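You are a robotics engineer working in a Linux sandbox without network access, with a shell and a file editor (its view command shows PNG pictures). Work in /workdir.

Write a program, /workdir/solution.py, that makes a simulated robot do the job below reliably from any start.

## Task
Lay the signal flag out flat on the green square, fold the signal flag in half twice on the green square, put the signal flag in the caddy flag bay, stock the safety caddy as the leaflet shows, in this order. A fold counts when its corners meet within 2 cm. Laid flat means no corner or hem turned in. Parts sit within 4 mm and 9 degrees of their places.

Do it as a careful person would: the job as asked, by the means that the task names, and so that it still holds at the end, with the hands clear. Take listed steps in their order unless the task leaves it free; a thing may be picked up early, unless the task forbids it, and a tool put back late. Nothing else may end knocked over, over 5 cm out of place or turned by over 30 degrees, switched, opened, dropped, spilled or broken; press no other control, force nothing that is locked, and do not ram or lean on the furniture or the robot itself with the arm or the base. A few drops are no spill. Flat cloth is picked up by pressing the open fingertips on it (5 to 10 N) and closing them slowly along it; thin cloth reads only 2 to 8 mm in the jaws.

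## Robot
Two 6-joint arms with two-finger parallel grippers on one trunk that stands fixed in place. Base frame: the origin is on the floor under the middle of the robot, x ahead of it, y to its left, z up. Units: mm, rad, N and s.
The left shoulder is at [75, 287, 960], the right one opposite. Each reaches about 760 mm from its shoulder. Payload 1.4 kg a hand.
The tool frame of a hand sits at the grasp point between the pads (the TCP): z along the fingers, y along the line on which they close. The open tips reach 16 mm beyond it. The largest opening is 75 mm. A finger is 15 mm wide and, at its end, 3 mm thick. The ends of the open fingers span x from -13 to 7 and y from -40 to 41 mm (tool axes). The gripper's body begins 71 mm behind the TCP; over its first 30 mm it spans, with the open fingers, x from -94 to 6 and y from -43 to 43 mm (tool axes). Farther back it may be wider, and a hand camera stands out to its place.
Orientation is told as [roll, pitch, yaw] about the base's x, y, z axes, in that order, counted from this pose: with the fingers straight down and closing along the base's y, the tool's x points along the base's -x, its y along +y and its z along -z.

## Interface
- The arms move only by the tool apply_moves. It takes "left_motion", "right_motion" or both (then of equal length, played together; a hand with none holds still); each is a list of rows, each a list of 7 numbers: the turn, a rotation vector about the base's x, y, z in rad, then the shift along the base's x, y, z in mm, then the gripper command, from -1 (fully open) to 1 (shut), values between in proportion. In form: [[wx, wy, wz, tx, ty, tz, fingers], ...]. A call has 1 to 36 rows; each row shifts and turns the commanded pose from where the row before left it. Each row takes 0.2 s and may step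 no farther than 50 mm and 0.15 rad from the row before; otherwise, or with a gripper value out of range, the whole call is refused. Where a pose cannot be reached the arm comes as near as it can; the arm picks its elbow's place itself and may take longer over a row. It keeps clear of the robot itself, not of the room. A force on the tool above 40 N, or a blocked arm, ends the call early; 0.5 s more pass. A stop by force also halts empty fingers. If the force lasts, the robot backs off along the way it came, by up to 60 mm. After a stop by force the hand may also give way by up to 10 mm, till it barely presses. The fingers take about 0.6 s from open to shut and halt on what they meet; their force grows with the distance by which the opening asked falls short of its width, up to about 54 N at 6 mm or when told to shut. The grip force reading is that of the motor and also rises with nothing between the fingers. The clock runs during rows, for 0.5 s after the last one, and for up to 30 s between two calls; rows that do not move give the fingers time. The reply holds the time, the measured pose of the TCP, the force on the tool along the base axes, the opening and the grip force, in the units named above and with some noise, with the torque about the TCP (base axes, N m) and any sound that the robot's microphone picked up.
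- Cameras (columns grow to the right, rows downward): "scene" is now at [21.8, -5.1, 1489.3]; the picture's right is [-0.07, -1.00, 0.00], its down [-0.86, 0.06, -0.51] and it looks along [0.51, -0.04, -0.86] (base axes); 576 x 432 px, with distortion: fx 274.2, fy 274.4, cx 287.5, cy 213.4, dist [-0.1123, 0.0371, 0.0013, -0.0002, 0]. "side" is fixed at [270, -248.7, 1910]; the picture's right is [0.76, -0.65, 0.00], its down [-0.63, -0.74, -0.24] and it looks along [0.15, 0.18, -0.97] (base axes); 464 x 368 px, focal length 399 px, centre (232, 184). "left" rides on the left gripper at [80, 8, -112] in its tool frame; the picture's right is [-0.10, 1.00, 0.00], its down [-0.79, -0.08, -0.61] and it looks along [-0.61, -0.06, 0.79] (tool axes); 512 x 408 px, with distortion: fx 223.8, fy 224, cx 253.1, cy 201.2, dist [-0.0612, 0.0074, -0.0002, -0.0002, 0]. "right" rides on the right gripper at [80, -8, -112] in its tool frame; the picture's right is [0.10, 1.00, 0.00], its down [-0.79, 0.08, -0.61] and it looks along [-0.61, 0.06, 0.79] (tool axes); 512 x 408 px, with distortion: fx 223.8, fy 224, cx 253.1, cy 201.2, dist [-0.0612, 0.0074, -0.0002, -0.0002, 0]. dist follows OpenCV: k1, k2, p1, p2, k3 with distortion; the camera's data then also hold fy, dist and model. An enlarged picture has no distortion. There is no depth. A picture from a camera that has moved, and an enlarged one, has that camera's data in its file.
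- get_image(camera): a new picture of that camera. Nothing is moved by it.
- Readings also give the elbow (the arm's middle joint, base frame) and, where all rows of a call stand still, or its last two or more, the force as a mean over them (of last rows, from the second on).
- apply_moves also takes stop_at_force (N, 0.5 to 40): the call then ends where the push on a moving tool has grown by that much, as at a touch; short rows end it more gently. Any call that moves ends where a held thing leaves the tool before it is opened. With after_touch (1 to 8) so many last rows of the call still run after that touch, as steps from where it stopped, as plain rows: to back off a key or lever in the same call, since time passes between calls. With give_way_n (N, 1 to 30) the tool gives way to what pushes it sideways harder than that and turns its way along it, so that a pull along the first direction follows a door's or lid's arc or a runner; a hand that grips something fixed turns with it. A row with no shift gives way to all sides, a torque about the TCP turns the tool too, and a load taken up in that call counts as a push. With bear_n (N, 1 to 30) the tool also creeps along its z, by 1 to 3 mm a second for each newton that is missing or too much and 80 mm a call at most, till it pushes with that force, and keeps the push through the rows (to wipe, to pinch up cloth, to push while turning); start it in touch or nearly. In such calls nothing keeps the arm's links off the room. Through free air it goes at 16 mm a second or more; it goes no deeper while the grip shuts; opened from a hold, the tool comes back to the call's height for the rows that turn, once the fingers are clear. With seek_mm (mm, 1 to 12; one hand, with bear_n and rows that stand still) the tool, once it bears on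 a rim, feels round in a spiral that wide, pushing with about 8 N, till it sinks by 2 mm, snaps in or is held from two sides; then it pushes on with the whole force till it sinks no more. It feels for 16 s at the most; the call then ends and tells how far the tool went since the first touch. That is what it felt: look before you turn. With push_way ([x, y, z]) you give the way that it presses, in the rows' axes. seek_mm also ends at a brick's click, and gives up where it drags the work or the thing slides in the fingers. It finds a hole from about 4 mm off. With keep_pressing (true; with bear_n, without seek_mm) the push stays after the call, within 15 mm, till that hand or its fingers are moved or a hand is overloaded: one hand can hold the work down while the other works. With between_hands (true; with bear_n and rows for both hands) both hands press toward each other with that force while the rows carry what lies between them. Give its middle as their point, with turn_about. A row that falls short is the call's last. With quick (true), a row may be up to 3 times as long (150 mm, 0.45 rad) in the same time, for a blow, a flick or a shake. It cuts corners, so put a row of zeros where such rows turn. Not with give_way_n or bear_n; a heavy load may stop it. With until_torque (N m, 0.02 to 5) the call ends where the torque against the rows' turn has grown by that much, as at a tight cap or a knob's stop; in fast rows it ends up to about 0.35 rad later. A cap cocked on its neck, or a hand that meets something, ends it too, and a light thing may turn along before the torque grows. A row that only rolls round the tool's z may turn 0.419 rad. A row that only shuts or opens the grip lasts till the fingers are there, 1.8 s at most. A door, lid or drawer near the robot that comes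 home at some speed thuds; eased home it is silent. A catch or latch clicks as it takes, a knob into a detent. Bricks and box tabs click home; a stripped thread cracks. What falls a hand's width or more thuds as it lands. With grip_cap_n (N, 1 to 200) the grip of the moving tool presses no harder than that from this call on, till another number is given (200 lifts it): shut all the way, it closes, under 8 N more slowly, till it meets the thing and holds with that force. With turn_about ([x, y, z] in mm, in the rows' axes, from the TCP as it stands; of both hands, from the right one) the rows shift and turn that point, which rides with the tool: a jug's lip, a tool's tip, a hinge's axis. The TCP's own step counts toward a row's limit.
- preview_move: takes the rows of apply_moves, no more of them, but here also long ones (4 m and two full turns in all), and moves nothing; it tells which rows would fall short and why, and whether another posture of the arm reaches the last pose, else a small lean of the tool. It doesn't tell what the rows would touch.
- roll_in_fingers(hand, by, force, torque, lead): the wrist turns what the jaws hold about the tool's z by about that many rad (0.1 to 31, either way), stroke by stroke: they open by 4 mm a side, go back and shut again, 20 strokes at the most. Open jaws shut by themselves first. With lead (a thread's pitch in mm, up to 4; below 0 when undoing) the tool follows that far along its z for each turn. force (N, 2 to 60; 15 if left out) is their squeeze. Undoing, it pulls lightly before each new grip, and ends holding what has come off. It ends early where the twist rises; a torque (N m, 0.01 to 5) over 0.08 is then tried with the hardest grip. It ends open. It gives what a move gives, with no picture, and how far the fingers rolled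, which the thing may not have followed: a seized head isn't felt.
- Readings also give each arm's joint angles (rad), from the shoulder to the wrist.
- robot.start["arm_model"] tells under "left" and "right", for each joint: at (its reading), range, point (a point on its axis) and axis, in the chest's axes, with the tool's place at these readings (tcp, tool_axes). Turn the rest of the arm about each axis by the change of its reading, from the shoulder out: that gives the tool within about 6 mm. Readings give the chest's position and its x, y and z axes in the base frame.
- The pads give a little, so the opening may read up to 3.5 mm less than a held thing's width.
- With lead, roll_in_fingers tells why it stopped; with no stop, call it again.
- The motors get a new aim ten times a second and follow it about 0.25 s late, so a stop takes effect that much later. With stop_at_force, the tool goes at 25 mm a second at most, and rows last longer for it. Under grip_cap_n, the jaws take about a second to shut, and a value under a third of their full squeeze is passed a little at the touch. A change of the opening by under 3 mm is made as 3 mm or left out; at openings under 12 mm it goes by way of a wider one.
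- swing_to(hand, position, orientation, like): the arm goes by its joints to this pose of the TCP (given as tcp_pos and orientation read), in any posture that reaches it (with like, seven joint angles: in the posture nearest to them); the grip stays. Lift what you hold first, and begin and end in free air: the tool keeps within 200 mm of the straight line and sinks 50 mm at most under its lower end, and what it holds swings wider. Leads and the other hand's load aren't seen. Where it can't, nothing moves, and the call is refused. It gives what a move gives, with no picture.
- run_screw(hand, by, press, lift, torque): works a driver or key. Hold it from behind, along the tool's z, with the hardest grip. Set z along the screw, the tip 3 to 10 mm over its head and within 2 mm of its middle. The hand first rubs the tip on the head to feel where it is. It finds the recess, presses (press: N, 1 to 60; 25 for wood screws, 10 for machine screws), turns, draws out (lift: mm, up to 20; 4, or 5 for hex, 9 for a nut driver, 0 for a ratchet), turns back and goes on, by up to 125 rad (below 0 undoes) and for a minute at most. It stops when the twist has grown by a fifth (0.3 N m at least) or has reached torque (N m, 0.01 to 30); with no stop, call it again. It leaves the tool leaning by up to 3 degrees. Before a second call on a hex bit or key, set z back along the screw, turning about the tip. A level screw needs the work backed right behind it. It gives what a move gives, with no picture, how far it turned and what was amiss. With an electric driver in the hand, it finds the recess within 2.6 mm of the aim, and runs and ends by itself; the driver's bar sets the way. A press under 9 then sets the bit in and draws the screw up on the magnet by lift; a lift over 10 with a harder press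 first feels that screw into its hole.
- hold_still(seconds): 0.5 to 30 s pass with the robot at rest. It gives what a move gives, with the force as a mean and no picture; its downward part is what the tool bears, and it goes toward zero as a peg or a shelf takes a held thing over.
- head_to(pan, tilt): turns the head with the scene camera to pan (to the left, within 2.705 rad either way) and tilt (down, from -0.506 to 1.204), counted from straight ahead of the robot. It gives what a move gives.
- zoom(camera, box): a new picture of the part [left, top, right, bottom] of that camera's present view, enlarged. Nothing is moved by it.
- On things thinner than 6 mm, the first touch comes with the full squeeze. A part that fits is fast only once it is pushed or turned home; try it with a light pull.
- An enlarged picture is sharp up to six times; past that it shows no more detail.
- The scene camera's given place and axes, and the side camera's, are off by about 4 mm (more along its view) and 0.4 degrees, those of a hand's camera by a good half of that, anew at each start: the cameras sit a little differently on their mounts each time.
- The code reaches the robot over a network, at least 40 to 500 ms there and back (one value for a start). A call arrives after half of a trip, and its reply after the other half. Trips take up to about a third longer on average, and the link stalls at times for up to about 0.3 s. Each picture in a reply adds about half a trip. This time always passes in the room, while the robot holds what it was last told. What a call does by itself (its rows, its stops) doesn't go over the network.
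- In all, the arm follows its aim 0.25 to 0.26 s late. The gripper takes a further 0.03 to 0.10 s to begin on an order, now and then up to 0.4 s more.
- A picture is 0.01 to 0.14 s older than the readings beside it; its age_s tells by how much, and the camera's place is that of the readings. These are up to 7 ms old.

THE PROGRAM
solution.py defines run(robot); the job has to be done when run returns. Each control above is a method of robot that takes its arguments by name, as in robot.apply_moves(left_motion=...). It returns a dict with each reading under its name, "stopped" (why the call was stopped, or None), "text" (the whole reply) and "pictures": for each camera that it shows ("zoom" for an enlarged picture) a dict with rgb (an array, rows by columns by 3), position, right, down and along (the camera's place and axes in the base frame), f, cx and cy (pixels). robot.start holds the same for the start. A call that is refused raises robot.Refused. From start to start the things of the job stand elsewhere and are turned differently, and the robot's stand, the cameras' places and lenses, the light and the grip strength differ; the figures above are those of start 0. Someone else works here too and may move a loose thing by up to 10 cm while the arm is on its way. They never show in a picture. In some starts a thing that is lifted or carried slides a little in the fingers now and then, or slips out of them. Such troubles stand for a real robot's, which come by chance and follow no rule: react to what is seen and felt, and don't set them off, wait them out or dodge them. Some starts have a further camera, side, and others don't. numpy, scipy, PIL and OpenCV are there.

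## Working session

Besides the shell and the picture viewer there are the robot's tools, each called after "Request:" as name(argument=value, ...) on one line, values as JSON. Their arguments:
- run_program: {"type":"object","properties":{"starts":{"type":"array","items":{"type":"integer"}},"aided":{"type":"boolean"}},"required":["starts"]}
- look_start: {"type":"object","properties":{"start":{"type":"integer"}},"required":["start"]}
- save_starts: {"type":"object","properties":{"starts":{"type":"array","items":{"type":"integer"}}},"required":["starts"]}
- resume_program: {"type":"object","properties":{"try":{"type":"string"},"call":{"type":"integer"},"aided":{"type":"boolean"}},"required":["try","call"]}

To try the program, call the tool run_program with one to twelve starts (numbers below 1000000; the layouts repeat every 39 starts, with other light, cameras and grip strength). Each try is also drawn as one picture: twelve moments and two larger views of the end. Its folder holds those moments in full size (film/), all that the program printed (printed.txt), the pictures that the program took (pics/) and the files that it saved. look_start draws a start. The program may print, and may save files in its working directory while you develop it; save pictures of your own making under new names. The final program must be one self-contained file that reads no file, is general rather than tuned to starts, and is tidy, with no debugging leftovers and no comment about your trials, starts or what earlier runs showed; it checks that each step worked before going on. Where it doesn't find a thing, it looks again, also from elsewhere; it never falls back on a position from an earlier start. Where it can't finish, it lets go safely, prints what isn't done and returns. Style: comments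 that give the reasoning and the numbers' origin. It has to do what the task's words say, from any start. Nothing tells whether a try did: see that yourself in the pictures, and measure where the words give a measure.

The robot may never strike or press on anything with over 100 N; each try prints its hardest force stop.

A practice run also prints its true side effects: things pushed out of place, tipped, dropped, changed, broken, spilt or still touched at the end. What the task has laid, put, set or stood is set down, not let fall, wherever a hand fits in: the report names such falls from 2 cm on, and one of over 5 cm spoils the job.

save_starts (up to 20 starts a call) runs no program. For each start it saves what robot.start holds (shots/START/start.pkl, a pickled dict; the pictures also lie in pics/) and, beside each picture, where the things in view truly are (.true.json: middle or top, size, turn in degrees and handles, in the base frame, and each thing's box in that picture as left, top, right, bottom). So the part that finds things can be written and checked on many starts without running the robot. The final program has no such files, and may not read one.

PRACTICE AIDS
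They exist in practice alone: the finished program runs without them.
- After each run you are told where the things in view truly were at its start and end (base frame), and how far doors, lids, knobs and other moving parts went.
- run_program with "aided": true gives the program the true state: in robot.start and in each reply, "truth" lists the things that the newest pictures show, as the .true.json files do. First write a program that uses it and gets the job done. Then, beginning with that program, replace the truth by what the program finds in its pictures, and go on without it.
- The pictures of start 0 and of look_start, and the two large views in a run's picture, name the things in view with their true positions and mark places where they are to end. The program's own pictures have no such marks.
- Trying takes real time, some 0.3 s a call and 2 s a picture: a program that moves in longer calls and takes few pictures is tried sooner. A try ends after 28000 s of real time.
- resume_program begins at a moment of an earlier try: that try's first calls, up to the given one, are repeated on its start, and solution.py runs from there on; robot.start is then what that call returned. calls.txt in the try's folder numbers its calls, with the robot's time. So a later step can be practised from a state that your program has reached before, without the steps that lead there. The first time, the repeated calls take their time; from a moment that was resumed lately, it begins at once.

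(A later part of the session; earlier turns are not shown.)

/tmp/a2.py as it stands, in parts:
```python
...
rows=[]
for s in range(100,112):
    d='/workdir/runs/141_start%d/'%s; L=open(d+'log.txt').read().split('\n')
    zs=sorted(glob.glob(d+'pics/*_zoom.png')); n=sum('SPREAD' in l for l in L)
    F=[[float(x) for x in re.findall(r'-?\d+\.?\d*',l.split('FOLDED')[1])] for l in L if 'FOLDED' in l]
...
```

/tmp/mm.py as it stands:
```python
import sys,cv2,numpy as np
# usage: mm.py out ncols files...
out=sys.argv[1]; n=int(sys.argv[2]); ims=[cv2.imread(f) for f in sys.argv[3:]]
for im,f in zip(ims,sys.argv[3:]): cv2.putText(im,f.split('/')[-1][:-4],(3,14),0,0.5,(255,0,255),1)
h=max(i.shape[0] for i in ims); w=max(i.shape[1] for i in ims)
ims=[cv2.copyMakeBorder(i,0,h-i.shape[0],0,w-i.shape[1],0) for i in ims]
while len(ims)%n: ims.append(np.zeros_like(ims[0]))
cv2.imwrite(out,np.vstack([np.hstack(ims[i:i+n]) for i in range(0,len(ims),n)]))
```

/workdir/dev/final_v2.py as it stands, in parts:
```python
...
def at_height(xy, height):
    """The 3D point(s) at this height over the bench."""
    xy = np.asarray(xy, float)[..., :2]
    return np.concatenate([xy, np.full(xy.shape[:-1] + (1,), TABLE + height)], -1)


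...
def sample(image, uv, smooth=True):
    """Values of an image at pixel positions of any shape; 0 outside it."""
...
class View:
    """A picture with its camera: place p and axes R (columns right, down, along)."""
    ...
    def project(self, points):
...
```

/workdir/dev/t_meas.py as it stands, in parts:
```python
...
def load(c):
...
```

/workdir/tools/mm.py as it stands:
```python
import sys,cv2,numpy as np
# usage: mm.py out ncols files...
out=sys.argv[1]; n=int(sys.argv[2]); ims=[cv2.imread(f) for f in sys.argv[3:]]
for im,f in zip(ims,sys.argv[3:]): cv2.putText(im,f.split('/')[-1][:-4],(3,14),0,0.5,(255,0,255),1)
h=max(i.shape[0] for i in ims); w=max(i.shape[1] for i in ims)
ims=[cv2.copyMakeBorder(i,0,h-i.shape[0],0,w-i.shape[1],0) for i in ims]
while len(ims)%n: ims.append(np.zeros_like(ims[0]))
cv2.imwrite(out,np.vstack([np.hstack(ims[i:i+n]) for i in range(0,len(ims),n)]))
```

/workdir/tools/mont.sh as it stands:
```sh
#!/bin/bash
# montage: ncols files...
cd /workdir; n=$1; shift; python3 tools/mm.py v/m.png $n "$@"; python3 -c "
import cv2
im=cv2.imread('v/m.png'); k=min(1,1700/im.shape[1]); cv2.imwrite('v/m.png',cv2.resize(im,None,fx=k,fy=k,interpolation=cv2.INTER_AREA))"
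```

Request:
run_program(starts=[112,113,114,115,116,117,118,119,120,121], aided=false)

```text
start 112: the program ran to its end; ended at 889 s after 447 calls; force stops 0; side effects: none; picture: runs/142_start112/film.png
truly, at the start (base frame, mm): signal flag middle [369.0, 252.0, 743.0], its own corners [[189.0, 368.0, 740.0], [245.0, 78.0, 740.0], [425.0, 324.0, 741.0], [483.0, 447.0, 740.0]], 74% lying open; green square top [385.0, 215.0, 740.0], turned -90.0 degrees; caddy flag bay top [337.0, -135.0, 744.0], turned -90.0 degrees; signal horn middle [512.0, -326.0, 804.0], turned 87.0 degrees; flashlight middle [468.0, -401.0, 797.0], turned 48.0 degrees; spare plug tube middle [225.0, -456.0, 790.0], turned 48.0 degrees; shear pin tube middle [251.0, -289.0, 775.0], turned -61.0 degrees; large bung middle [443.0, -321.0, 782.0], turned 125.0 degrees; medium bung middle [364.0, -344.0, 776.0], turned -127.0 degrees; small bung middle [634.0, -437.0, 770.0], turned -80.0 degrees; patch tub middle [387.0, -460.0, 778.0], turned 106.0 degrees; safety caddy middle [400.0, -135.0, 760.0], turned -90.0 degrees
truly, at the end (base frame, mm): signal flag middle [340.0, -156.0, 750.0], its own corners [[388.0, -70.0, 745.0], [379.0, -76.0, 744.0], [406.0, -77.0, 744.0], [408.0, -82.0, 745.0]], 18% lying open; green square top [385.0, 215.0, 740.0], turned -90.0 degrees; caddy flag bay top [337.0, -135.0, 744.0], turned -90.0 degrees; signal horn middle [521.0, -56.0, 808.0], turned 176.0 degrees; flashlight middle [521.0, -118.0, 801.0], turned 84.0 degrees; spare plug tube middle [521.0, -171.0, 794.0], turned 25.0 degrees; shear pin tube middle [521.0, -221.0, 779.0], turned -75.0 degrees; large bung middle [463.0, -52.0, 786.0], turned 129.0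 degrees; medium bung middle [462.0, -112.0, 780.0], turned -101.0 degrees; small bung middle [462.0, -162.0, 774.0], turned -49.0 degrees; patch tub middle [462.0, -217.0, 782.0], turned 120.0 degrees
The flag is folded and stowed, and the caddy is stocked.

start 113: the program ran to its end; ended at 1111 s after 578 calls; force stops 0; side effects: none; picture: runs/142_start113/film.png
truly, at the start (base frame, mm): signal flag middle [464.0, 234.0, 743.0], its own corners [[277.0, 337.0, 740.0], [352.0, 52.0, 740.0], [514.0, 310.0, 741.0], [565.0, 436.0, 740.0]], 74% lying open; green square top [435.0, 215.0, 740.0], turned -90.0 degrees; caddy flag bay top [387.0, -135.0, 744.0], turned -90.0 degrees; signal horn middle [346.0, -308.0, 804.0], turned 46.0 degrees; flashlight middle [516.0, -314.0, 797.0], turned -124.0 degrees; spare plug tube middle [364.0, -481.0, 790.0], turned 81.0 degrees; shear pin tube middle [323.0, -371.0, 775.0], turned 170.0 degrees; large bung middle [623.0, -389.0, 782.0], turned -80.0 degrees; medium bung middle [263.0, -352.0, 776.0], turned 45.0 degrees; small bung middle [341.0, -427.0, 770.0], turned 166.0 degrees; patch tub middle [614.0, -311.0, 778.0], turned -62.0 degrees; safety caddy middle [450.0, -135.0, 760.0], turned -90.0 degrees
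truly, at the end (base frame, mm): signal flag middle [386.0, -147.0, 748.0], its own corners [[448.0, -54.0, 744.0], [440.0, -65.0, 745.0], [453.0, -70.0, 744.0], [454.0, -71.0, 746.0]], 20% lying open; green square top [435.0, 215.0, 740.0], turned -90.0 degrees; caddy flag bay top [391.0, -131.0, 744.0], turned -89.0 degrees; signal horn middle [573.0, -48.0, 808.0], turned 38.0 degrees; flashlight middle [575.0, -110.0, 801.0], turned -125.0 degrees; spare plug tube middle [575.0, -163.0, 794.0], turned 168.0 degrees; shear pin tube middle [576.0, -214.0, 779.0], turned -167.0 degrees; large bung middle [516.0, -46.0, 786.0], turned -41.0 degrees; medium bung middle [518.0, -104.0, 780.0], turned 125.0 degrees; small bung middle [518.0, -154.0, 774.0], turned -148.0 degrees; patch tub middle [518.0, -210.0, 782.0], turned -25.0 degrees
The flag is folded and stowed, and the caddy is stocked.

start 114: the program ran to its end; ended at 919 s after 484 calls; force stops 0; side effects: none; picture: runs/142_start114/film.png
truly, at the start (base frame, mm): signal flag middle [459.0, 140.0, 743.0], its own corners [[284.0, 266.0, 740.0], [326.0, -28.0, 740.0], [517.0, 210.0, 741.0], [583.0, 330.0, 740.0]], 74% lying open; green square top [435.0, 165.0, 740.0], turned -90.0 degrees; caddy flag bay top [387.0, -185.0, 744.0], turned -90.0 degrees; signal horn middle [678.0, -438.0, 804.0], turned -123.0 degrees; flashlight middle [489.0, -398.0, 797.0], turned 167.0 degrees; spare plug tube middle [479.0, -482.0, 790.0], turned 152.0 degrees; shear pin tube middle [494.0, -546.0, 775.0], turned 180.0 degrees; large bung middle [581.0, -504.0, 782.0], turned 153.0 degrees; medium bung middle [402.0, -410.0, 776.0], turned 71.0 degrees; small bung middle [616.0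, -355.0, 770.0], turned -137.0 degrees; patch tub middle [552.0, -359.0, 778.0], turned 1.0 degrees; safety caddy middle [450.0, -185.0, 760.0], turned -90.0 degrees
truly, at the end (base frame, mm): signal flag middle [383.0, -203.0, 748.0], its own corners [[442.0, -109.0, 744.0], [452.0, -136.0, 745.0], [456.0, -128.0, 744.0], [451.0, -122.0, 747.0]], 21% lying open; green square top [435.0, 165.0, 740.0], turned -90.0 degrees; caddy flag bay top [386.0, -184.0, 744.0], turned -90.0 degrees; signal horn middle [570.0, -105.0, 808.0], turned -136.0 degrees; flashlight middle [571.0, -167.0, 801.0], turned -166.0 degrees; spare plug tube middle [570.0, -220.0, 794.0], turned -123.0 degrees; shear pin tube middle [571.0, -271.0, 779.0], turned -149.0 degrees; large bung middle [513.0, -101.0, 786.0], turned -169.0 degrees; medium bung middle [513.0, -159.0, 780.0], turned 71.0 degrees; small bung middle [512.0, -210.0, 774.0], turned -121.0 degrees; patch tub middle [512.0, -265.0, 782.0], turned 1.0 degrees
The flag is folded and stowed, and the caddy is stocked.

start 115: the program ran to its end; ended at 1142 s after 508 calls; force stops 0; side effects: none; picture: runs/142_start115/film.png
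truly, at the start (base frame, mm): signal flag middle [406.0, 260.0, 743.0], its own corners [[235.0, 389.0, 740.0], [270.0, 95.0, 740.0], [467.0, 328.0, 741.0], [534.0, 447.0, 740.0]], 74% lying open; green square top [385.0, 265.0, 740.0], turned -90.0 degrees; caddy flag bay top [337.0, -85.0, 744.0], turned -90.0 degrees; signal horn middle [482.0, -289.0, 804.0], turned -137.0 degrees; flashlight middle [652.0, -356.0, 797.0], turned -157.0 degrees; spare plug tube middle [368.0, -279.0, 790.0], turned 168.0 degrees; shear pin tube middle [451.0, -427.0, 775.0], turned -179.0 degrees; large bung middle [411.0, -373.0, 782.0], turned -32.0 degrees; medium bung middle [301.0, -327.0, 776.0], turned 107.0 degrees; small bung middle [568.0, -257.0, 770.0], turned 139.0 degrees; patch tub middle [240.0, -245.0, 778.0], turned 155.0 degrees; safety caddy middle [400.0, -85.0, 760.0], turned -90.0 degrees
truly, at the end (base frame, mm): signal flag middle [328.0, -97.0, 751.0], its own corners [[390.0, -3.0, 747.0], [379.0, -8.0, 745.0], [393.0, -17.0, 744.0], [402.0, -29.0, 748.0]], 19% lying open; green square top [385.0, 265.0, 740.0], turned -90.0 degrees; caddy flag bay top [336.0, -83.0, 744.0], turned -90.0 degrees; signal horn middle [521.0, -6.0, 808.0], turned 179.0 degrees; flashlight middle [520.0, -67.0, 801.0], turned -117.0 degrees; spare plug tube middle [520.0, -120.0, 794.0], turned -122.0 degrees; shear pin tube middle [521.0, -171.0, 779.0], turned -134.0 degrees; large bung middle [463.0, -2.0, 786.0], turned 61.0 degrees; medium bung middle [463.0, -61.0, 780.0], turned 102.0 degrees; small bung middle [463.0, -111.0, 774.0], turned 172.0 degrees; patch tub middle [462.0, -167.0, 782.0], turned 144.0 degrees
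The flag is folded and stowed, and the caddy is stocked.

start 116: the program ran to its end; ended at 904 s after 447 calls; force stops 0; side effects: none; picture: runs/142_start116/film.png
truly, at the start (base frame, mm): signal flag middle [485.0, 274.0, 743.0], its own corners [[395.0, 468.0, 740.0], [287.0, 192.0, 740.0], [570.0, 306.0, 741.0], [686.0, 378.0, 740.0]], 74% lying open; green square top [435.0, 215.0, 740.0], turned -90.0 degrees; caddy flag bay top [387.0, -135.0, 744.0], turned -90.0 degrees; signal horn middle [590.0, -352.0, 804.0], turned 1.0 degrees; flashlight middle [312.0, -361.0, 797.0], turned 53.0 degrees; spare plug tube middle [413.0, -376.0, 790.0], turned 176.0 degrees; shear pin tube middle [309.0, -501.0, 775.0], turned 123.0 degrees; large bung middle [426.0, -321.0, 782.0], turned 100.0 degrees; medium bung middle [643.0, -463.0, 776.0], turned 128.0 degrees; small bung middle [557.0, -462.0, 770.0], turned 67.0 degrees; patch tub middle [522.0, -331.0, 778.0], turned 1.0 degrees; safety caddy middle [450.0, -135.0, 760.0], turned -90.0 degrees
truly, at the end (base frame, mm): signal flag middle [382.0, -170.0, 751.0], its own corners [[443.0, -76.0, 746.0], [439.0, -98.0, 745.0], [453.0, -93.0, 744.0], [425.0, -91.0, 753.0]], 18% lying open; green square top [435.0, 215.0, 740.0], turned -90.0 degrees; caddy flag bay top [387.0, -135.0, 744.0], turned -90.0 degrees; signal horn middle [571.0, -55.0, 808.0], turned -45.0 degrees; flashlight middle [571.0, -118.0, 801.0], turned 102.0 degrees; spare plug tube middle [570.0, -171.0, 794.0], turned -115.0 degrees; shear pin tube middle [571.0, -222.0, 779.0], turned 170.0 degrees; large bung middle [513.0, -53.0, 786.0], turned 132.0 degrees; medium bung middle [512.0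, -111.0, 780.0], turned 168.0 degrees; small bung middle [512.0, -162.0, 774.0], turned 107.0 degrees; patch tub middle [514.0, -217.0, 782.0], turned -10.0 degrees
The flag is folded and stowed, and the caddy is stocked.

start 117: the program ran to its end; ended at 938 s after 338 calls; force stops 0; side effects: none; picture: runs/142_start117/film.png
truly, at the start (base frame, mm): signal flag middle [485.0, 176.0, 743.0], its own corners [[326.0, 320.0, 740.0], [334.0, 25.0, 740.0], [550.0, 239.0, 741.0], [629.0, 351.0, 740.0]], 74% lying open; green square top [485.0, 215.0, 740.0], turned -90.0 degrees; caddy flag bay top [437.0, -135.0, 744.0], turned -90.0 degrees; signal horn middle [485.0, -342.0, 804.0], turned 43.0 degrees; flashlight middle [572.0, -547.0, 797.0], turned 57.0 degrees; spare plug tube middle [487.0, -420.0, 790.0], turned -137.0 degrees; shear pin tube middle [365.0, -455.0, 775.0], turned -53.0 degrees; large bung middle [425.0, -474.0, 782.0], turned 18.0 degrees; medium bung middle [553.0, -440.0, 776.0], turned -125.0 degrees; small bung middle [420.0, -359.0, 770.0], turned -109.0 degrees; patch tub middle [360.0, -324.0, 778.0], turned -177.0 degrees; safety caddy middle [500.0, -135.0, 760.0], turned -90.0 degrees
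truly, at the end (base frame, mm): signal flag middle [430.0, -161.0, 749.0], its own corners [[492.0, -68.0, 744.0], [497.0, -91.0, 744.0], [493.0, -88.0, 744.0], [483.0, -79.0, 758.0]], 19% lying open; green square top [485.0, 215.0, 740.0], turned -90.0 degrees; caddy flag bay top [437.0, -135.0, 744.0], turned -90.0 degrees; signal horn middle [485.0, -342.0, 804.0], turned 43.0 degrees; flashlight middle [681.0, -800.0, 760.0], turned -99.0 degrees; spare plug tube middle [487.0, -420.0, 790.0], turned -137.0 degrees; shear pin tube middle [365.0, -455.0, 775.0], turned -53.0 degrees; large bung middle [425.0, -474.0, 782.0], turned 18.0 degrees; medium bung middle [553.0, -440.0, 776.0], turned -125.0 degrees; small bung middle [420.0, -359.0, 770.0], turned -109.0 degrees; patch tub middle [360.0, -324.0, 778.0], turned -177.0 degrees
Stopped: the flashlight could not be put in. Not done: put the flashlight in; put the signal horn in; put the shear pin tube in; put the spare plug tube in; put the large bung in; put the medium bung in; put the small bung in; put the patch tub in.

start 118: the program ran to its end; ended at 1040 s after 480 calls; force stops 0; side effects: none; picture: runs/142_start118/film.png
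truly, at the start (base frame, mm): signal flag middle [489.0, 249.0, 743.0], its own corners [[344.0, 408.0, 740.0], [324.0, 111.0, 740.0], [559.0, 306.0, 741.0], [649.0, 409.0, 740.0]], 73% lying open; green square top [435.0, 265.0, 740.0], turned -90.0 degrees; caddy flag bay top [387.0, -85.0, 744.0], turned -90.0 degrees; signal horn middle [485.0, -509.0, 804.0], turned 178.0 degrees; flashlight middle [275.0, -406.0, 797.0], turned 103.0 degrees; spare plug tube middle [461.0, -387.0, 790.0], turned 80.0 degrees; shear pin tube middle [460.0, -247.0, 775.0], turned -164.0 degrees; large bung middle [327.0, -320.0, 782.0], turned -122.0 degrees; medium bung middle [579.0, -302.0, 776.0], turned 136.0 degrees; small bung middle [466.0, -294.0, 770.0], turned 91.0 degrees; patch tub middle [374.0, -451.0, 778.0], turned 118.0 degrees; safety caddy middle [450.0, -85.0, 760.0], turned -90.0 degrees
truly, at the end (base frame, mm): signal flag middle [375.0, -109.0, 749.0], its own corners [[437.0, -15.0, 744.0], [437.0, -32.0, 745.0], [436.0, -27.0, 744.0], [436.0, -35.0, 752.0]], 19% lying open; green square top [435.0, 265.0, 740.0], turned -90.0 degrees; caddy flag bay top [387.0, -85.0, 744.0], turned -90.0 degrees; signal horn middle [571.0, -5.0, 808.0], turned 172.0 degrees; flashlight middle [571.0, -68.0, 801.0], turned -177.0 degrees; spare plug tube middle [571.0, -121.0, 794.0], turned 148.0 degrees; shear pin tube middle [571.0, -171.0, 779.0], turned -160.0 degrees; large bung middle [512.0, -3.0, 786.0], turned -105.0 degrees; medium bung middle [512.0, -61.0, 780.0], turned 153.0 degrees; small bung middle [514.0, -111.0, 774.0], turned 109.0 degrees; patch tub middle [514.0, -167.0, 782.0], turned -173.0 degrees
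The flag is folded and stowed, and the caddy is stocked.

start 119: the program ran to its end; ended at 1301 s after 641 calls; force stops 0; side effects: none; picture: runs/142_start119/film.png
truly, at the start (base frame, mm): signal flag middle [428.0, 56.0, 743.0], its own corners [[264.0, 194.0, 740.0], [284.0, -102.0, 740.0], [491.0, 122.0, 741.0], [566.0, 237.0, 740.0]], 74% lying open; green square top [385.0, 65.0, 740.0], turned -90.0 degrees; caddy flag bay top [337.0, -285.0, 744.0], turned -90.0 degrees; signal horn middle [250.0, -458.0, 804.0], turned -14.0 degrees; flashlight middle [541.0, -605.0, 797.0], turned -105.0 degrees; spare plug tube middle [340.0, -595.0, 790.0], turned -40.0 degrees; shear pin tube middle [329.0, -531.0, 775.0], turned -87.0 degrees; large bung middle [409.0, -502.0, 782.0], turned 150.0 degrees; medium bung middle [264.0, -551.0, 776.0], turned -42.0 degrees; small bung middle [306.0, -648.0, 770.0], turned -138.0 degrees; patch tub middle [590.0, -460.0, 778.0], turned -33.0 degrees; safety caddy middle [400.0, -285.0, 760.0], turned -90.0 degrees
truly, at the end (base frame, mm): signal flag middle [330.0, -306.0, 749.0], its own corners [[392.0, -220.0, 750.0], [393.0, -225.0, 744.0], [387.0, -218.0, 744.0], [411.0, -243.0, 755.0]], 20% lying open; green square top [385.0, 65.0, 740.0], turned -90.0 degrees; caddy flag bay top [337.0, -285.0, 744.0], turned -90.0 degrees; signal horn middle [520.0, -205.0, 808.0], turned 116.0 degrees; flashlight middle [521.0, -267.0, 801.0], turned -76.0 degrees; spare plug tube middle [522.0, -320.0, 794.0], turned -56.0 degrees; shear pin tube middle [521.0, -371.0, 779.0], turned -55.0 degrees; large bung middle [462.0, -203.0, 786.0], turned -29.0 degrees; medium bung middle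 [464.0, -261.0, 780.0], turned 3.0 degrees; small bung middle [463.0, -310.0, 774.0], turned -105.0 degrees; patch tub middle [463.0, -366.0, 782.0], turned -39.0 degrees
The flag is folded and stowed, and the caddy is stocked.

start 120: the program ran to its end; ended at 919 s after 466 calls; force stops 0; side effects: none; picture: runs/142_start120/film.png
truly, at the start (base frame, mm): signal flag middle [406.0, 226.0, 743.0], its own corners [[251.0, 374.0, 740.0], [252.0, 78.0, 740.0], [474.0, 287.0, 741.0], [555.0, 397.0, 740.0]], 74% lying open; green square top [385.0, 165.0, 740.0], turned -90.0 degrees; caddy flag bay top [337.0, -185.0, 744.0], turned -90.0 degrees; signal horn middle [493.0, -414.0, 804.0], turned 88.0 degrees; flashlight middle [448.0, -586.0, 797.0], turned -145.0 degrees; spare plug tube middle [548.0, -353.0, 790.0], turned 94.0 degrees; shear pin tube middle [284.0, -476.0, 775.0], turned -75.0 degrees; large bung middle [541.0, -500.0, 782.0], turned 78.0 degrees; medium bung middle [476.0, -497.0, 776.0], turned 87.0 degrees; small bung middle [401.0, -454.0, 770.0], turned -171.0 degrees; patch tub middle [411.0, -380.0, 778.0], turned 134.0 degrees; safety caddy middle [400.0, -185.0, 760.0], turned -90.0 degrees
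truly, at the end (base frame, mm): signal flag middle [329.0, -206.0, 749.0], its own corners [[380.0, -119.0, 744.0], [372.0, -114.0, 746.0], [398.0, -119.0, 744.0], [380.0, -121.0, 746.0]], 20% lying open; green square top [385.0, 165.0, 740.0], turned -90.0 degrees; caddy flag bay top [337.0, -186.0, 744.0], turned -90.0 degrees; signal horn middle [521.0, -106.0, 808.0], turned 16.0 degrees; flashlight middle [521.0, -168.0, 801.0], turned -86.0 degrees; spare plug tube middle [521.0, -222.0, 794.0], turned 40.0 degrees; shear pin tube middle [521.0, -272.0, 779.0], turned -66.0 degrees; large bung middle [463.0, -102.0, 786.0], turned 102.0 degrees; medium bung middle [464.0, -162.0, 780.0], turned 103.0 degrees; small bung middle [462.0, -212.0, 774.0], turned -134.0 degrees; patch tub middle [464.0, -268.0, 782.0], turned 136.0 degrees
The flag is folded and stowed, and the caddy is stocked.

start 121: the program ran to its end; ended at 1148 s after 497 calls; force stops 0; side effects: none; picture: runs/142_start121/film.png
truly, at the start (base frame, mm): signal flag middle [405.0, 248.0, 743.0], its own corners [[246.0, 393.0, 740.0], [254.0, 97.0, 740.0], [471.0, 311.0, 741.0], [550.0, 422.0, 740.0]], 74% lying open; green square top [385.0, 215.0, 740.0], turned -90.0 degrees; caddy flag bay top [337.0, -135.0, 744.0], turned -90.0 degrees; signal horn middle [478.0, -419.0, 804.0], turned -173.0 degrees; flashlight middle [479.0, -318.0, 797.0], turned -49.0 degrees; spare plug tube middle [236.0, -500.0, 790.0], turned 112.0 degrees; shear pin tube middle [384.0, -419.0, 775.0], turned 0.0 degrees; large bung middle [574.0, -480.0, 782.0], turned -177.0 degrees; medium bung middle [289.0, -308.0, 776.0], turned 157.0 degrees; small bung middle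 [307.0, -451.0, 770.0], turned -119.0 degrees; patch tub middle [355.0, -307.0, 778.0], turned 51.0 degrees; safety caddy middle [400.0, -135.0, 760.0], turned -90.0 degrees
truly, at the end (base frame, mm): signal flag middle [333.0, -158.0, 750.0], its own corners [[394.0, -68.0, 748.0], [378.0, -67.0, 747.0], [388.0, -65.0, 748.0], [390.0, -92.0, 747.0]], 19% lying open; green square top [385.0, 215.0, 740.0], turned -90.0 degrees; caddy flag bay top [337.0, -135.0, 744.0], turned -90.0 degrees; signal horn middle [520.0, -55.0, 808.0], turned -64.0 degrees; flashlight middle [522.0, -117.0, 801.0], turned -24.0 degrees; spare plug tube middle [521.0, -171.0, 794.0], turned 94.0 degrees; shear pin tube middle [523.0, -221.0, 779.0], turned 35.0 degrees; large bung middle [463.0, -52.0, 786.0], turned -126.0 degrees; medium bung middle [464.0, -112.0, 780.0], turned 126.0 degrees; small bung middle [462.0, -162.0, 774.0], turned 96.0 degrees; patch tub middle [462.0, -218.0, 782.0], turned 38.0 degrees
The flag is folded and stowed, and the caddy is stocked.
```

```bash
cd /workdir; tail -75 runs/142_start117/calls.txt | awk '{printf "%s %s %s | ", $1,$2,$4}'; echo; ls runs/142_start117/pics | grep png | tail -34 | tr '\n' ' '; sed 's/141_start/142_start/; s/range(100,112)/range(112,122)/' /tmp/a2.py > /dev/null; cat > /tmp/a5.py <<'E'
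import json,cv2,numpy as np,glob,sys,os
exec(open('/workdir/dev/final_v2.py').read())
def view(f):
    d=json.load(open(f+'.json')); d['rgb']=cv2.imread(f+'.png')[:,:,::-1]; return View(d)
SQ={112:(385,215),113:(435,215),114:(435,165),115:(385,265),116:(435,215),117:(485,215),118:(435,265),119:(385,65),120:(385,165),121:(385,215)}
rows=[]
for s,c in SQ.items():
    d='/workdir/runs/142_start%d/'%s; zs=sorted(glob.glob(d+'pics/*_zoom.png')); num=[int(os.path.basename(z)[:3]) for z in zs]
    k=next(i for i in range(3,len(zs)) if num[i]==num[i-1]+1)   # the bay's picture follows the caddy's at once
    def plan(f,c,size,z,step=.75):
        v=view(f[:-4]); xs=np.arange(size[0]/2,-size[0]/2,-step); ys=np.arange(size[1]/2,-size[1]/2,-step)
        P=np.stack(np.meshgrid(c[0]+xs,c[1]+ys,indexing='ij'),-1); im=sample(v.rgb,v.project(at_height(P,z)))[:,:,::-1].copy()
        cv2.putText(im,str(s),(2,16),0,.6,(255,0,255),2); return im
    rows.append(np.vstack([plan(zs[k-4],(max(380,c[0]-100),c[1]+10),(220,460),3,2),plan(zs[k-3],(c[0]+max(-85,305-c[0]),c[1]-90),(195,230),3,1),plan(zs[k],(c[0]-53,c[1]-360),(195,230),8,1)]))
cv2.imwrite('/workdir/v/m2.png',cv2.resize(np.vstack([np.hstack(rows[:5]),np.hstack(rows[5:])]),None,fx=1.3,fy=1.3))
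E
python3 /tmp/a5.py
```

```text
264 674.5 hold_still | 265 674.8 zoom | 266 677.5 apply_moves | 267 678.7 apply_moves | 268 680.3 apply_moves | 269 681.8 apply_moves | 270 684.6 apply_moves | 271 685.8 apply_moves | 272 688.0 apply_moves | 273 689.6 apply_moves | 274 691.3 apply_moves | 275 695.6 apply_moves | 276 697.1 head_to | 277 698.4 hold_still | 278 698.7 get_image | 279 700.0 zoom | 280 701.7 head_to | 281 703.0 hold_still | 282 703.4 get_image | 283 703.8 zoom | 284 704.3 zoom | 285 735.9 head_to | 286 737.2 hold_still | 287 737.5 get_image | 288 738.9 zoom | 289 740.6 head_to | 290 741.9 hold_still | 291 742.2 get_image | 292 742.7 zoom | 293 743.1 zoom | 294 774.8 head_to | 295 776.1 hold_still | 296 776.4 get_image | 297 777.7 zoom | 298 779.4 head_to | 299 780.7 hold_still | 300 781.0 get_image | 301 781.5 zoom | 302 782.0 zoom | 303 813.6 head_to | 304 814.9 hold_still | 305 815.2 get_image | 306 816.5 zoom | 307 818.2 head_to | 308 819.5 hold_still | 309 819.8 get_image | 310 820.3 zoom | 311 820.8 zoom | 312 852.4 head_to | 313 853.7 hold_still | 314 854.0 get_image | 315 855.3 zoom | 316 857.0 head_to | 317 858.3 hold_still | 318 858.6 get_image | 319 859.1 zoom | 320 859.6 zoom | 321 891.2 head_to | 322 892.5 hold_still | 323 892.9 get_image | 324 894.2 zoom | 325 896.0 head_to | 326 897.2 hold_still | 327 897.6 get_image | 328 898.0 zoom | 329 898.5 zoom | 330 930.1 head_to | 331 931.5 hold_still | 332 931.8 get_image | 333 933.1 zoom | 334 934.8 head_to | 335 936.1 hold_still | 336 936.4 get_image | 337 936.9 zoom | 338 937.4 zoom | 
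321_zoom.png 324_scene.png 325_zoom.png 326_zoom.png 329_scene.png 330_zoom.png 333_scene.png 334_zoom.png 335_zoom.png 338_scene.png 339_zoom.png 342_scene.png 343_zoom.png 344_zoom.png 347_scene.png 348_zoom.png 351_scene.png 352_zoom.png 353_zoom.png 356_scene.png 357_zoom.png 360_scene.png 361_zoom.png 362_zoom.png 365_scene.png 366_zoom.png 369_scene.png 370_zoom.png 371_zoom.png 374_scene.png 375_zoom.png 378_scene.png 379_zoom.png 380_zoom.png 
```

View /workdir/v/m2.png

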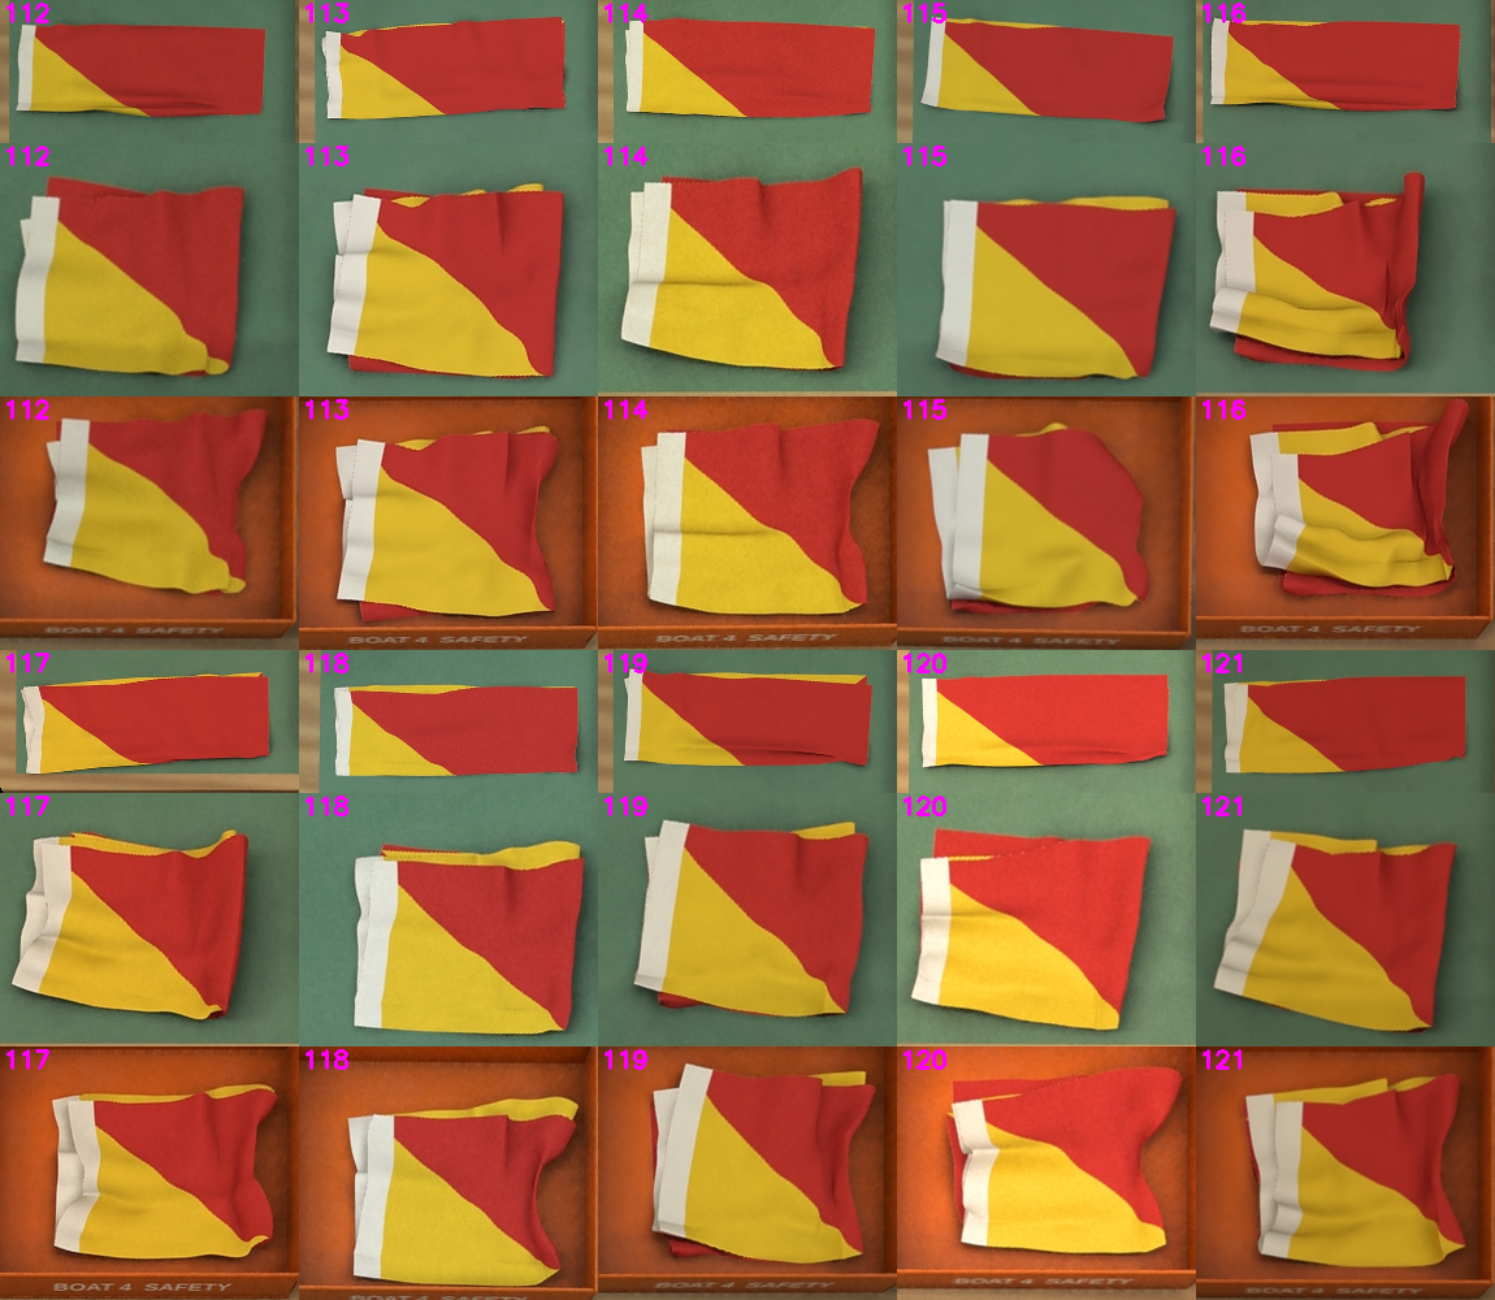

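View /workdir/runs/142_start117/film.png

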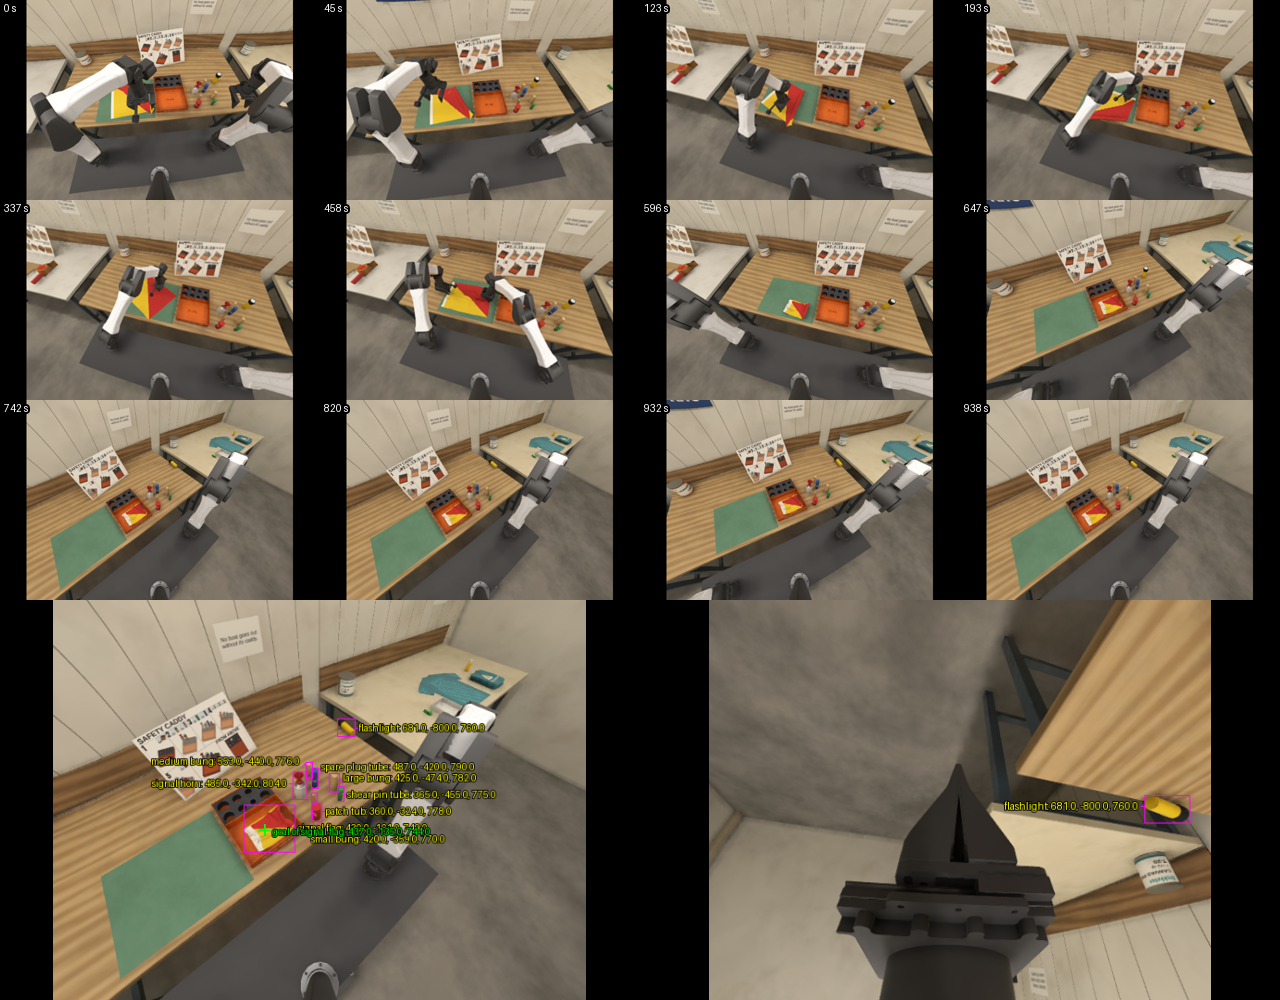

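```bash
cd /workdir; awk '$2>590 && $2<700' runs/142_start117/calls.txt | awk '{printf "%s %s %s | ", $1,$2,$4}'; echo; ls runs/142_start117/pics | grep png | tail -60 | head -28 | tr '\n' ' '; ls runs/142_start117/film | tr '\n' ' '; F=$(ls runs/142_start117/pics/*.png | tail -52 | head -20); tools/mont.sh 5 $F; grep -n "def park" -A16 solution.py; grep -n "def travel" -A26 solution.py; grep -n "def hover" -A18 solution.py
```

```text
230 590.6 apply_moves | 231 595.9 apply_moves | 232 596.2 get_image | 233 596.7 zoom | 234 598.7 head_to | 235 600.0 hold_still | 236 600.3 get_image | 237 601.8 zoom | 238 608.5 apply_moves | 239 610.1 apply_moves | 240 611.7 apply_moves | 241 613.3 apply_moves | 242 614.9 apply_moves | 243 616.6 apply_moves | 244 619.8 apply_moves | 245 620.8 apply_moves | 246 622.8 apply_moves | 247 624.4 apply_moves | 248 632.6 apply_moves | 249 634.6 apply_moves | 250 636.6 apply_moves | 251 639.0 apply_moves | 252 644.0 apply_moves | 253 644.3 get_image | 254 645.6 zoom | 255 646.2 zoom | 256 646.7 get_image | 257 648.0 zoom | 258 649.8 head_to | 259 651.1 hold_still | 260 651.4 get_image | 261 651.9 zoom | 262 652.3 zoom | 263 673.1 apply_moves | 264 674.5 hold_still | 265 674.8 zoom | 266 677.5 apply_moves | 267 678.7 apply_moves | 268 680.3 apply_moves | 269 681.8 apply_moves | 270 684.6 apply_moves | 271 685.8 apply_moves | 272 688.0 apply_moves | 273 689.6 apply_moves | 274 691.3 apply_moves | 275 695.6 apply_moves | 276 697.1 head_to | 277 698.4 hold_still | 278 698.7 get_image | 
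167_scene.png 168_zoom.png 179_scene.png 180_zoom.png 190_scene.png 191_zoom.png 201_scene.png 202_zoom.png 212_scene.png 213_zoom.png 233_scene.png 234_zoom.png 272_scene.png 273_zoom.png 276_scene.png 277_zoom.png 294_scene.png 295_zoom.png 296_zoom.png 297_scene.png 298_zoom.png 301_scene.png 302_zoom.png 303_zoom.png 306_zoom.png 320_scene.png 321_zoom.png 324_scene.png 00_0s.png 01_45s.png 02_123s.png 03_193s.png 04_337s.png 05_458s.png 06_596s.png 07_647s.png 08_742s.png 09_820s.png 10_932s.png 11_938s.png 674:    def park(self, arm):
675-        """Lift a hand and take it to the side, out of the head camera's view of the bench."""
676-        spot = np.array([110.0, 620.0 if arm is self.left else -620.0, TABLE + 240])
677-        if length(arm.aimed[0] - spot) > 10:
678-            arm.travel(spot, tool_axes(arm.azimuth(spot), 0.25), clear=110 if arm is self.left else 190)
679-
680-    def mounted(self, view):
681-        """A head picture, its pose corrected for how the camera sits on its mount."""
682-        return view.nudged(np.r_[view.R @ self.head_error[:3], view.R @ self.head_error[3:]])
683-
684-    def face(self, pan, tilt=1.0):
685-        if self.gaze != (pan, tilt):
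686-            self.gaze = pan, tilt
687-            self.robot.head_to(pan=pan, tilt=tilt)
688-            self.left.rest()        # a picture may be 0.14 s older than the pose told with it
689-
690-    def overview(self):
560:    def travel(self, p, R, opening=None, clear=None):
561-        """Rise until the fingertips are so far over the bench, swing across, and go to a pose.
562-        Unless told, the right hand keeps over the tallest part (128 mm) on its side."""
563-        start, axes = self.aimed
564-        clear = clear or (150 if self.side == "right" else 90)
565-        z = TABLE + clear + TIP_IN_TOOL[2]
566-        start, above = (np.r_[spot[:2], max(spot[2], z)] for spot in (start, p))
567-        parts = math.ceil(length(above - start) / 90 + 0.01)
568-        return self.follow([(start, axes), *self.sweep((start, axes), (above, R), parts), (p, R)],
569-                           step=48, opening=opening)
570-
571-    def shift(self, by, step=10.0, rest=0, **options):
572-        return ease({self: by}, max(1, math.ceil(length(by) / step)), rest=rest, **options)
573-
574-    def fingers(self, opening, rows=4, rest=2, **options):
575-        openings = list(np.linspace(self.opening, opening, rows + 1)[1:]) + [opening] * rest
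576-        return self.play([self.aim] * len(openings), openings, **options)
577-
578-    def rest(self, seconds=0.5):
579-        self.note(self.robot.hold_still(seconds=seconds))
580-
581-    @property
582-    def tip(self):
583-        p, R = self.pose
584-        return p + R @ TIP_IN_TOOL
585-
586-    def resume_from_reading(self):
1948:    def hover(self, xy, R, opening):
1949-        """Go over all parts to where the hand's camera sees a spot on the bench. The nearer the
1950-        axes are to those of the grasp, the more of the arm's errors fall out."""
1951-        arm, clear = self.arm, self.skyline + 18
1952-        yaw = heading(np.cross(R[:, 1], UP))
1953-        tilt = np.clip(math.atan2(R[:2, 2] @ toward(yaw), -R[2, 2]), -0.2, 0.95)
1954-        poses = []
1955-        for yaw, tilt in ([(yaw, tilt * share) for share in (1, 0.6, 0.2)]
1956-                          + [(arm.azimuth(xy), t) for t in (0, 0.4, 0.8)]):
1957-            R = tool_axes(yaw, tilt)
1958-            p = tcp_for(at_height(xy, clear), R)
1959-            p[2] += max(0, TABLE + clear - (p + hand_points(FULL_GAP) @ R.T)[:, 2].min())
1960-            # The view begins 5 degrees behind the fingers' direction, so a tilted hand stands back.
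1961-            eye = arm.camera_pose(p, R)[0]
1962-            p[:2] -= toward(yaw) * max(0, math.tan(tilt + 0.1) * (eye[2] - TABLE) - (xy[:2] - eye[:2]) @ toward(yaw))
1963-            poses.append((p, R))
1964-        arm.travel(*max(poses, key=lambda pose: min(0.08, arm.slack(*pose))), opening, clear=clear + 12)
1965-        arm.rest()
1966-
```

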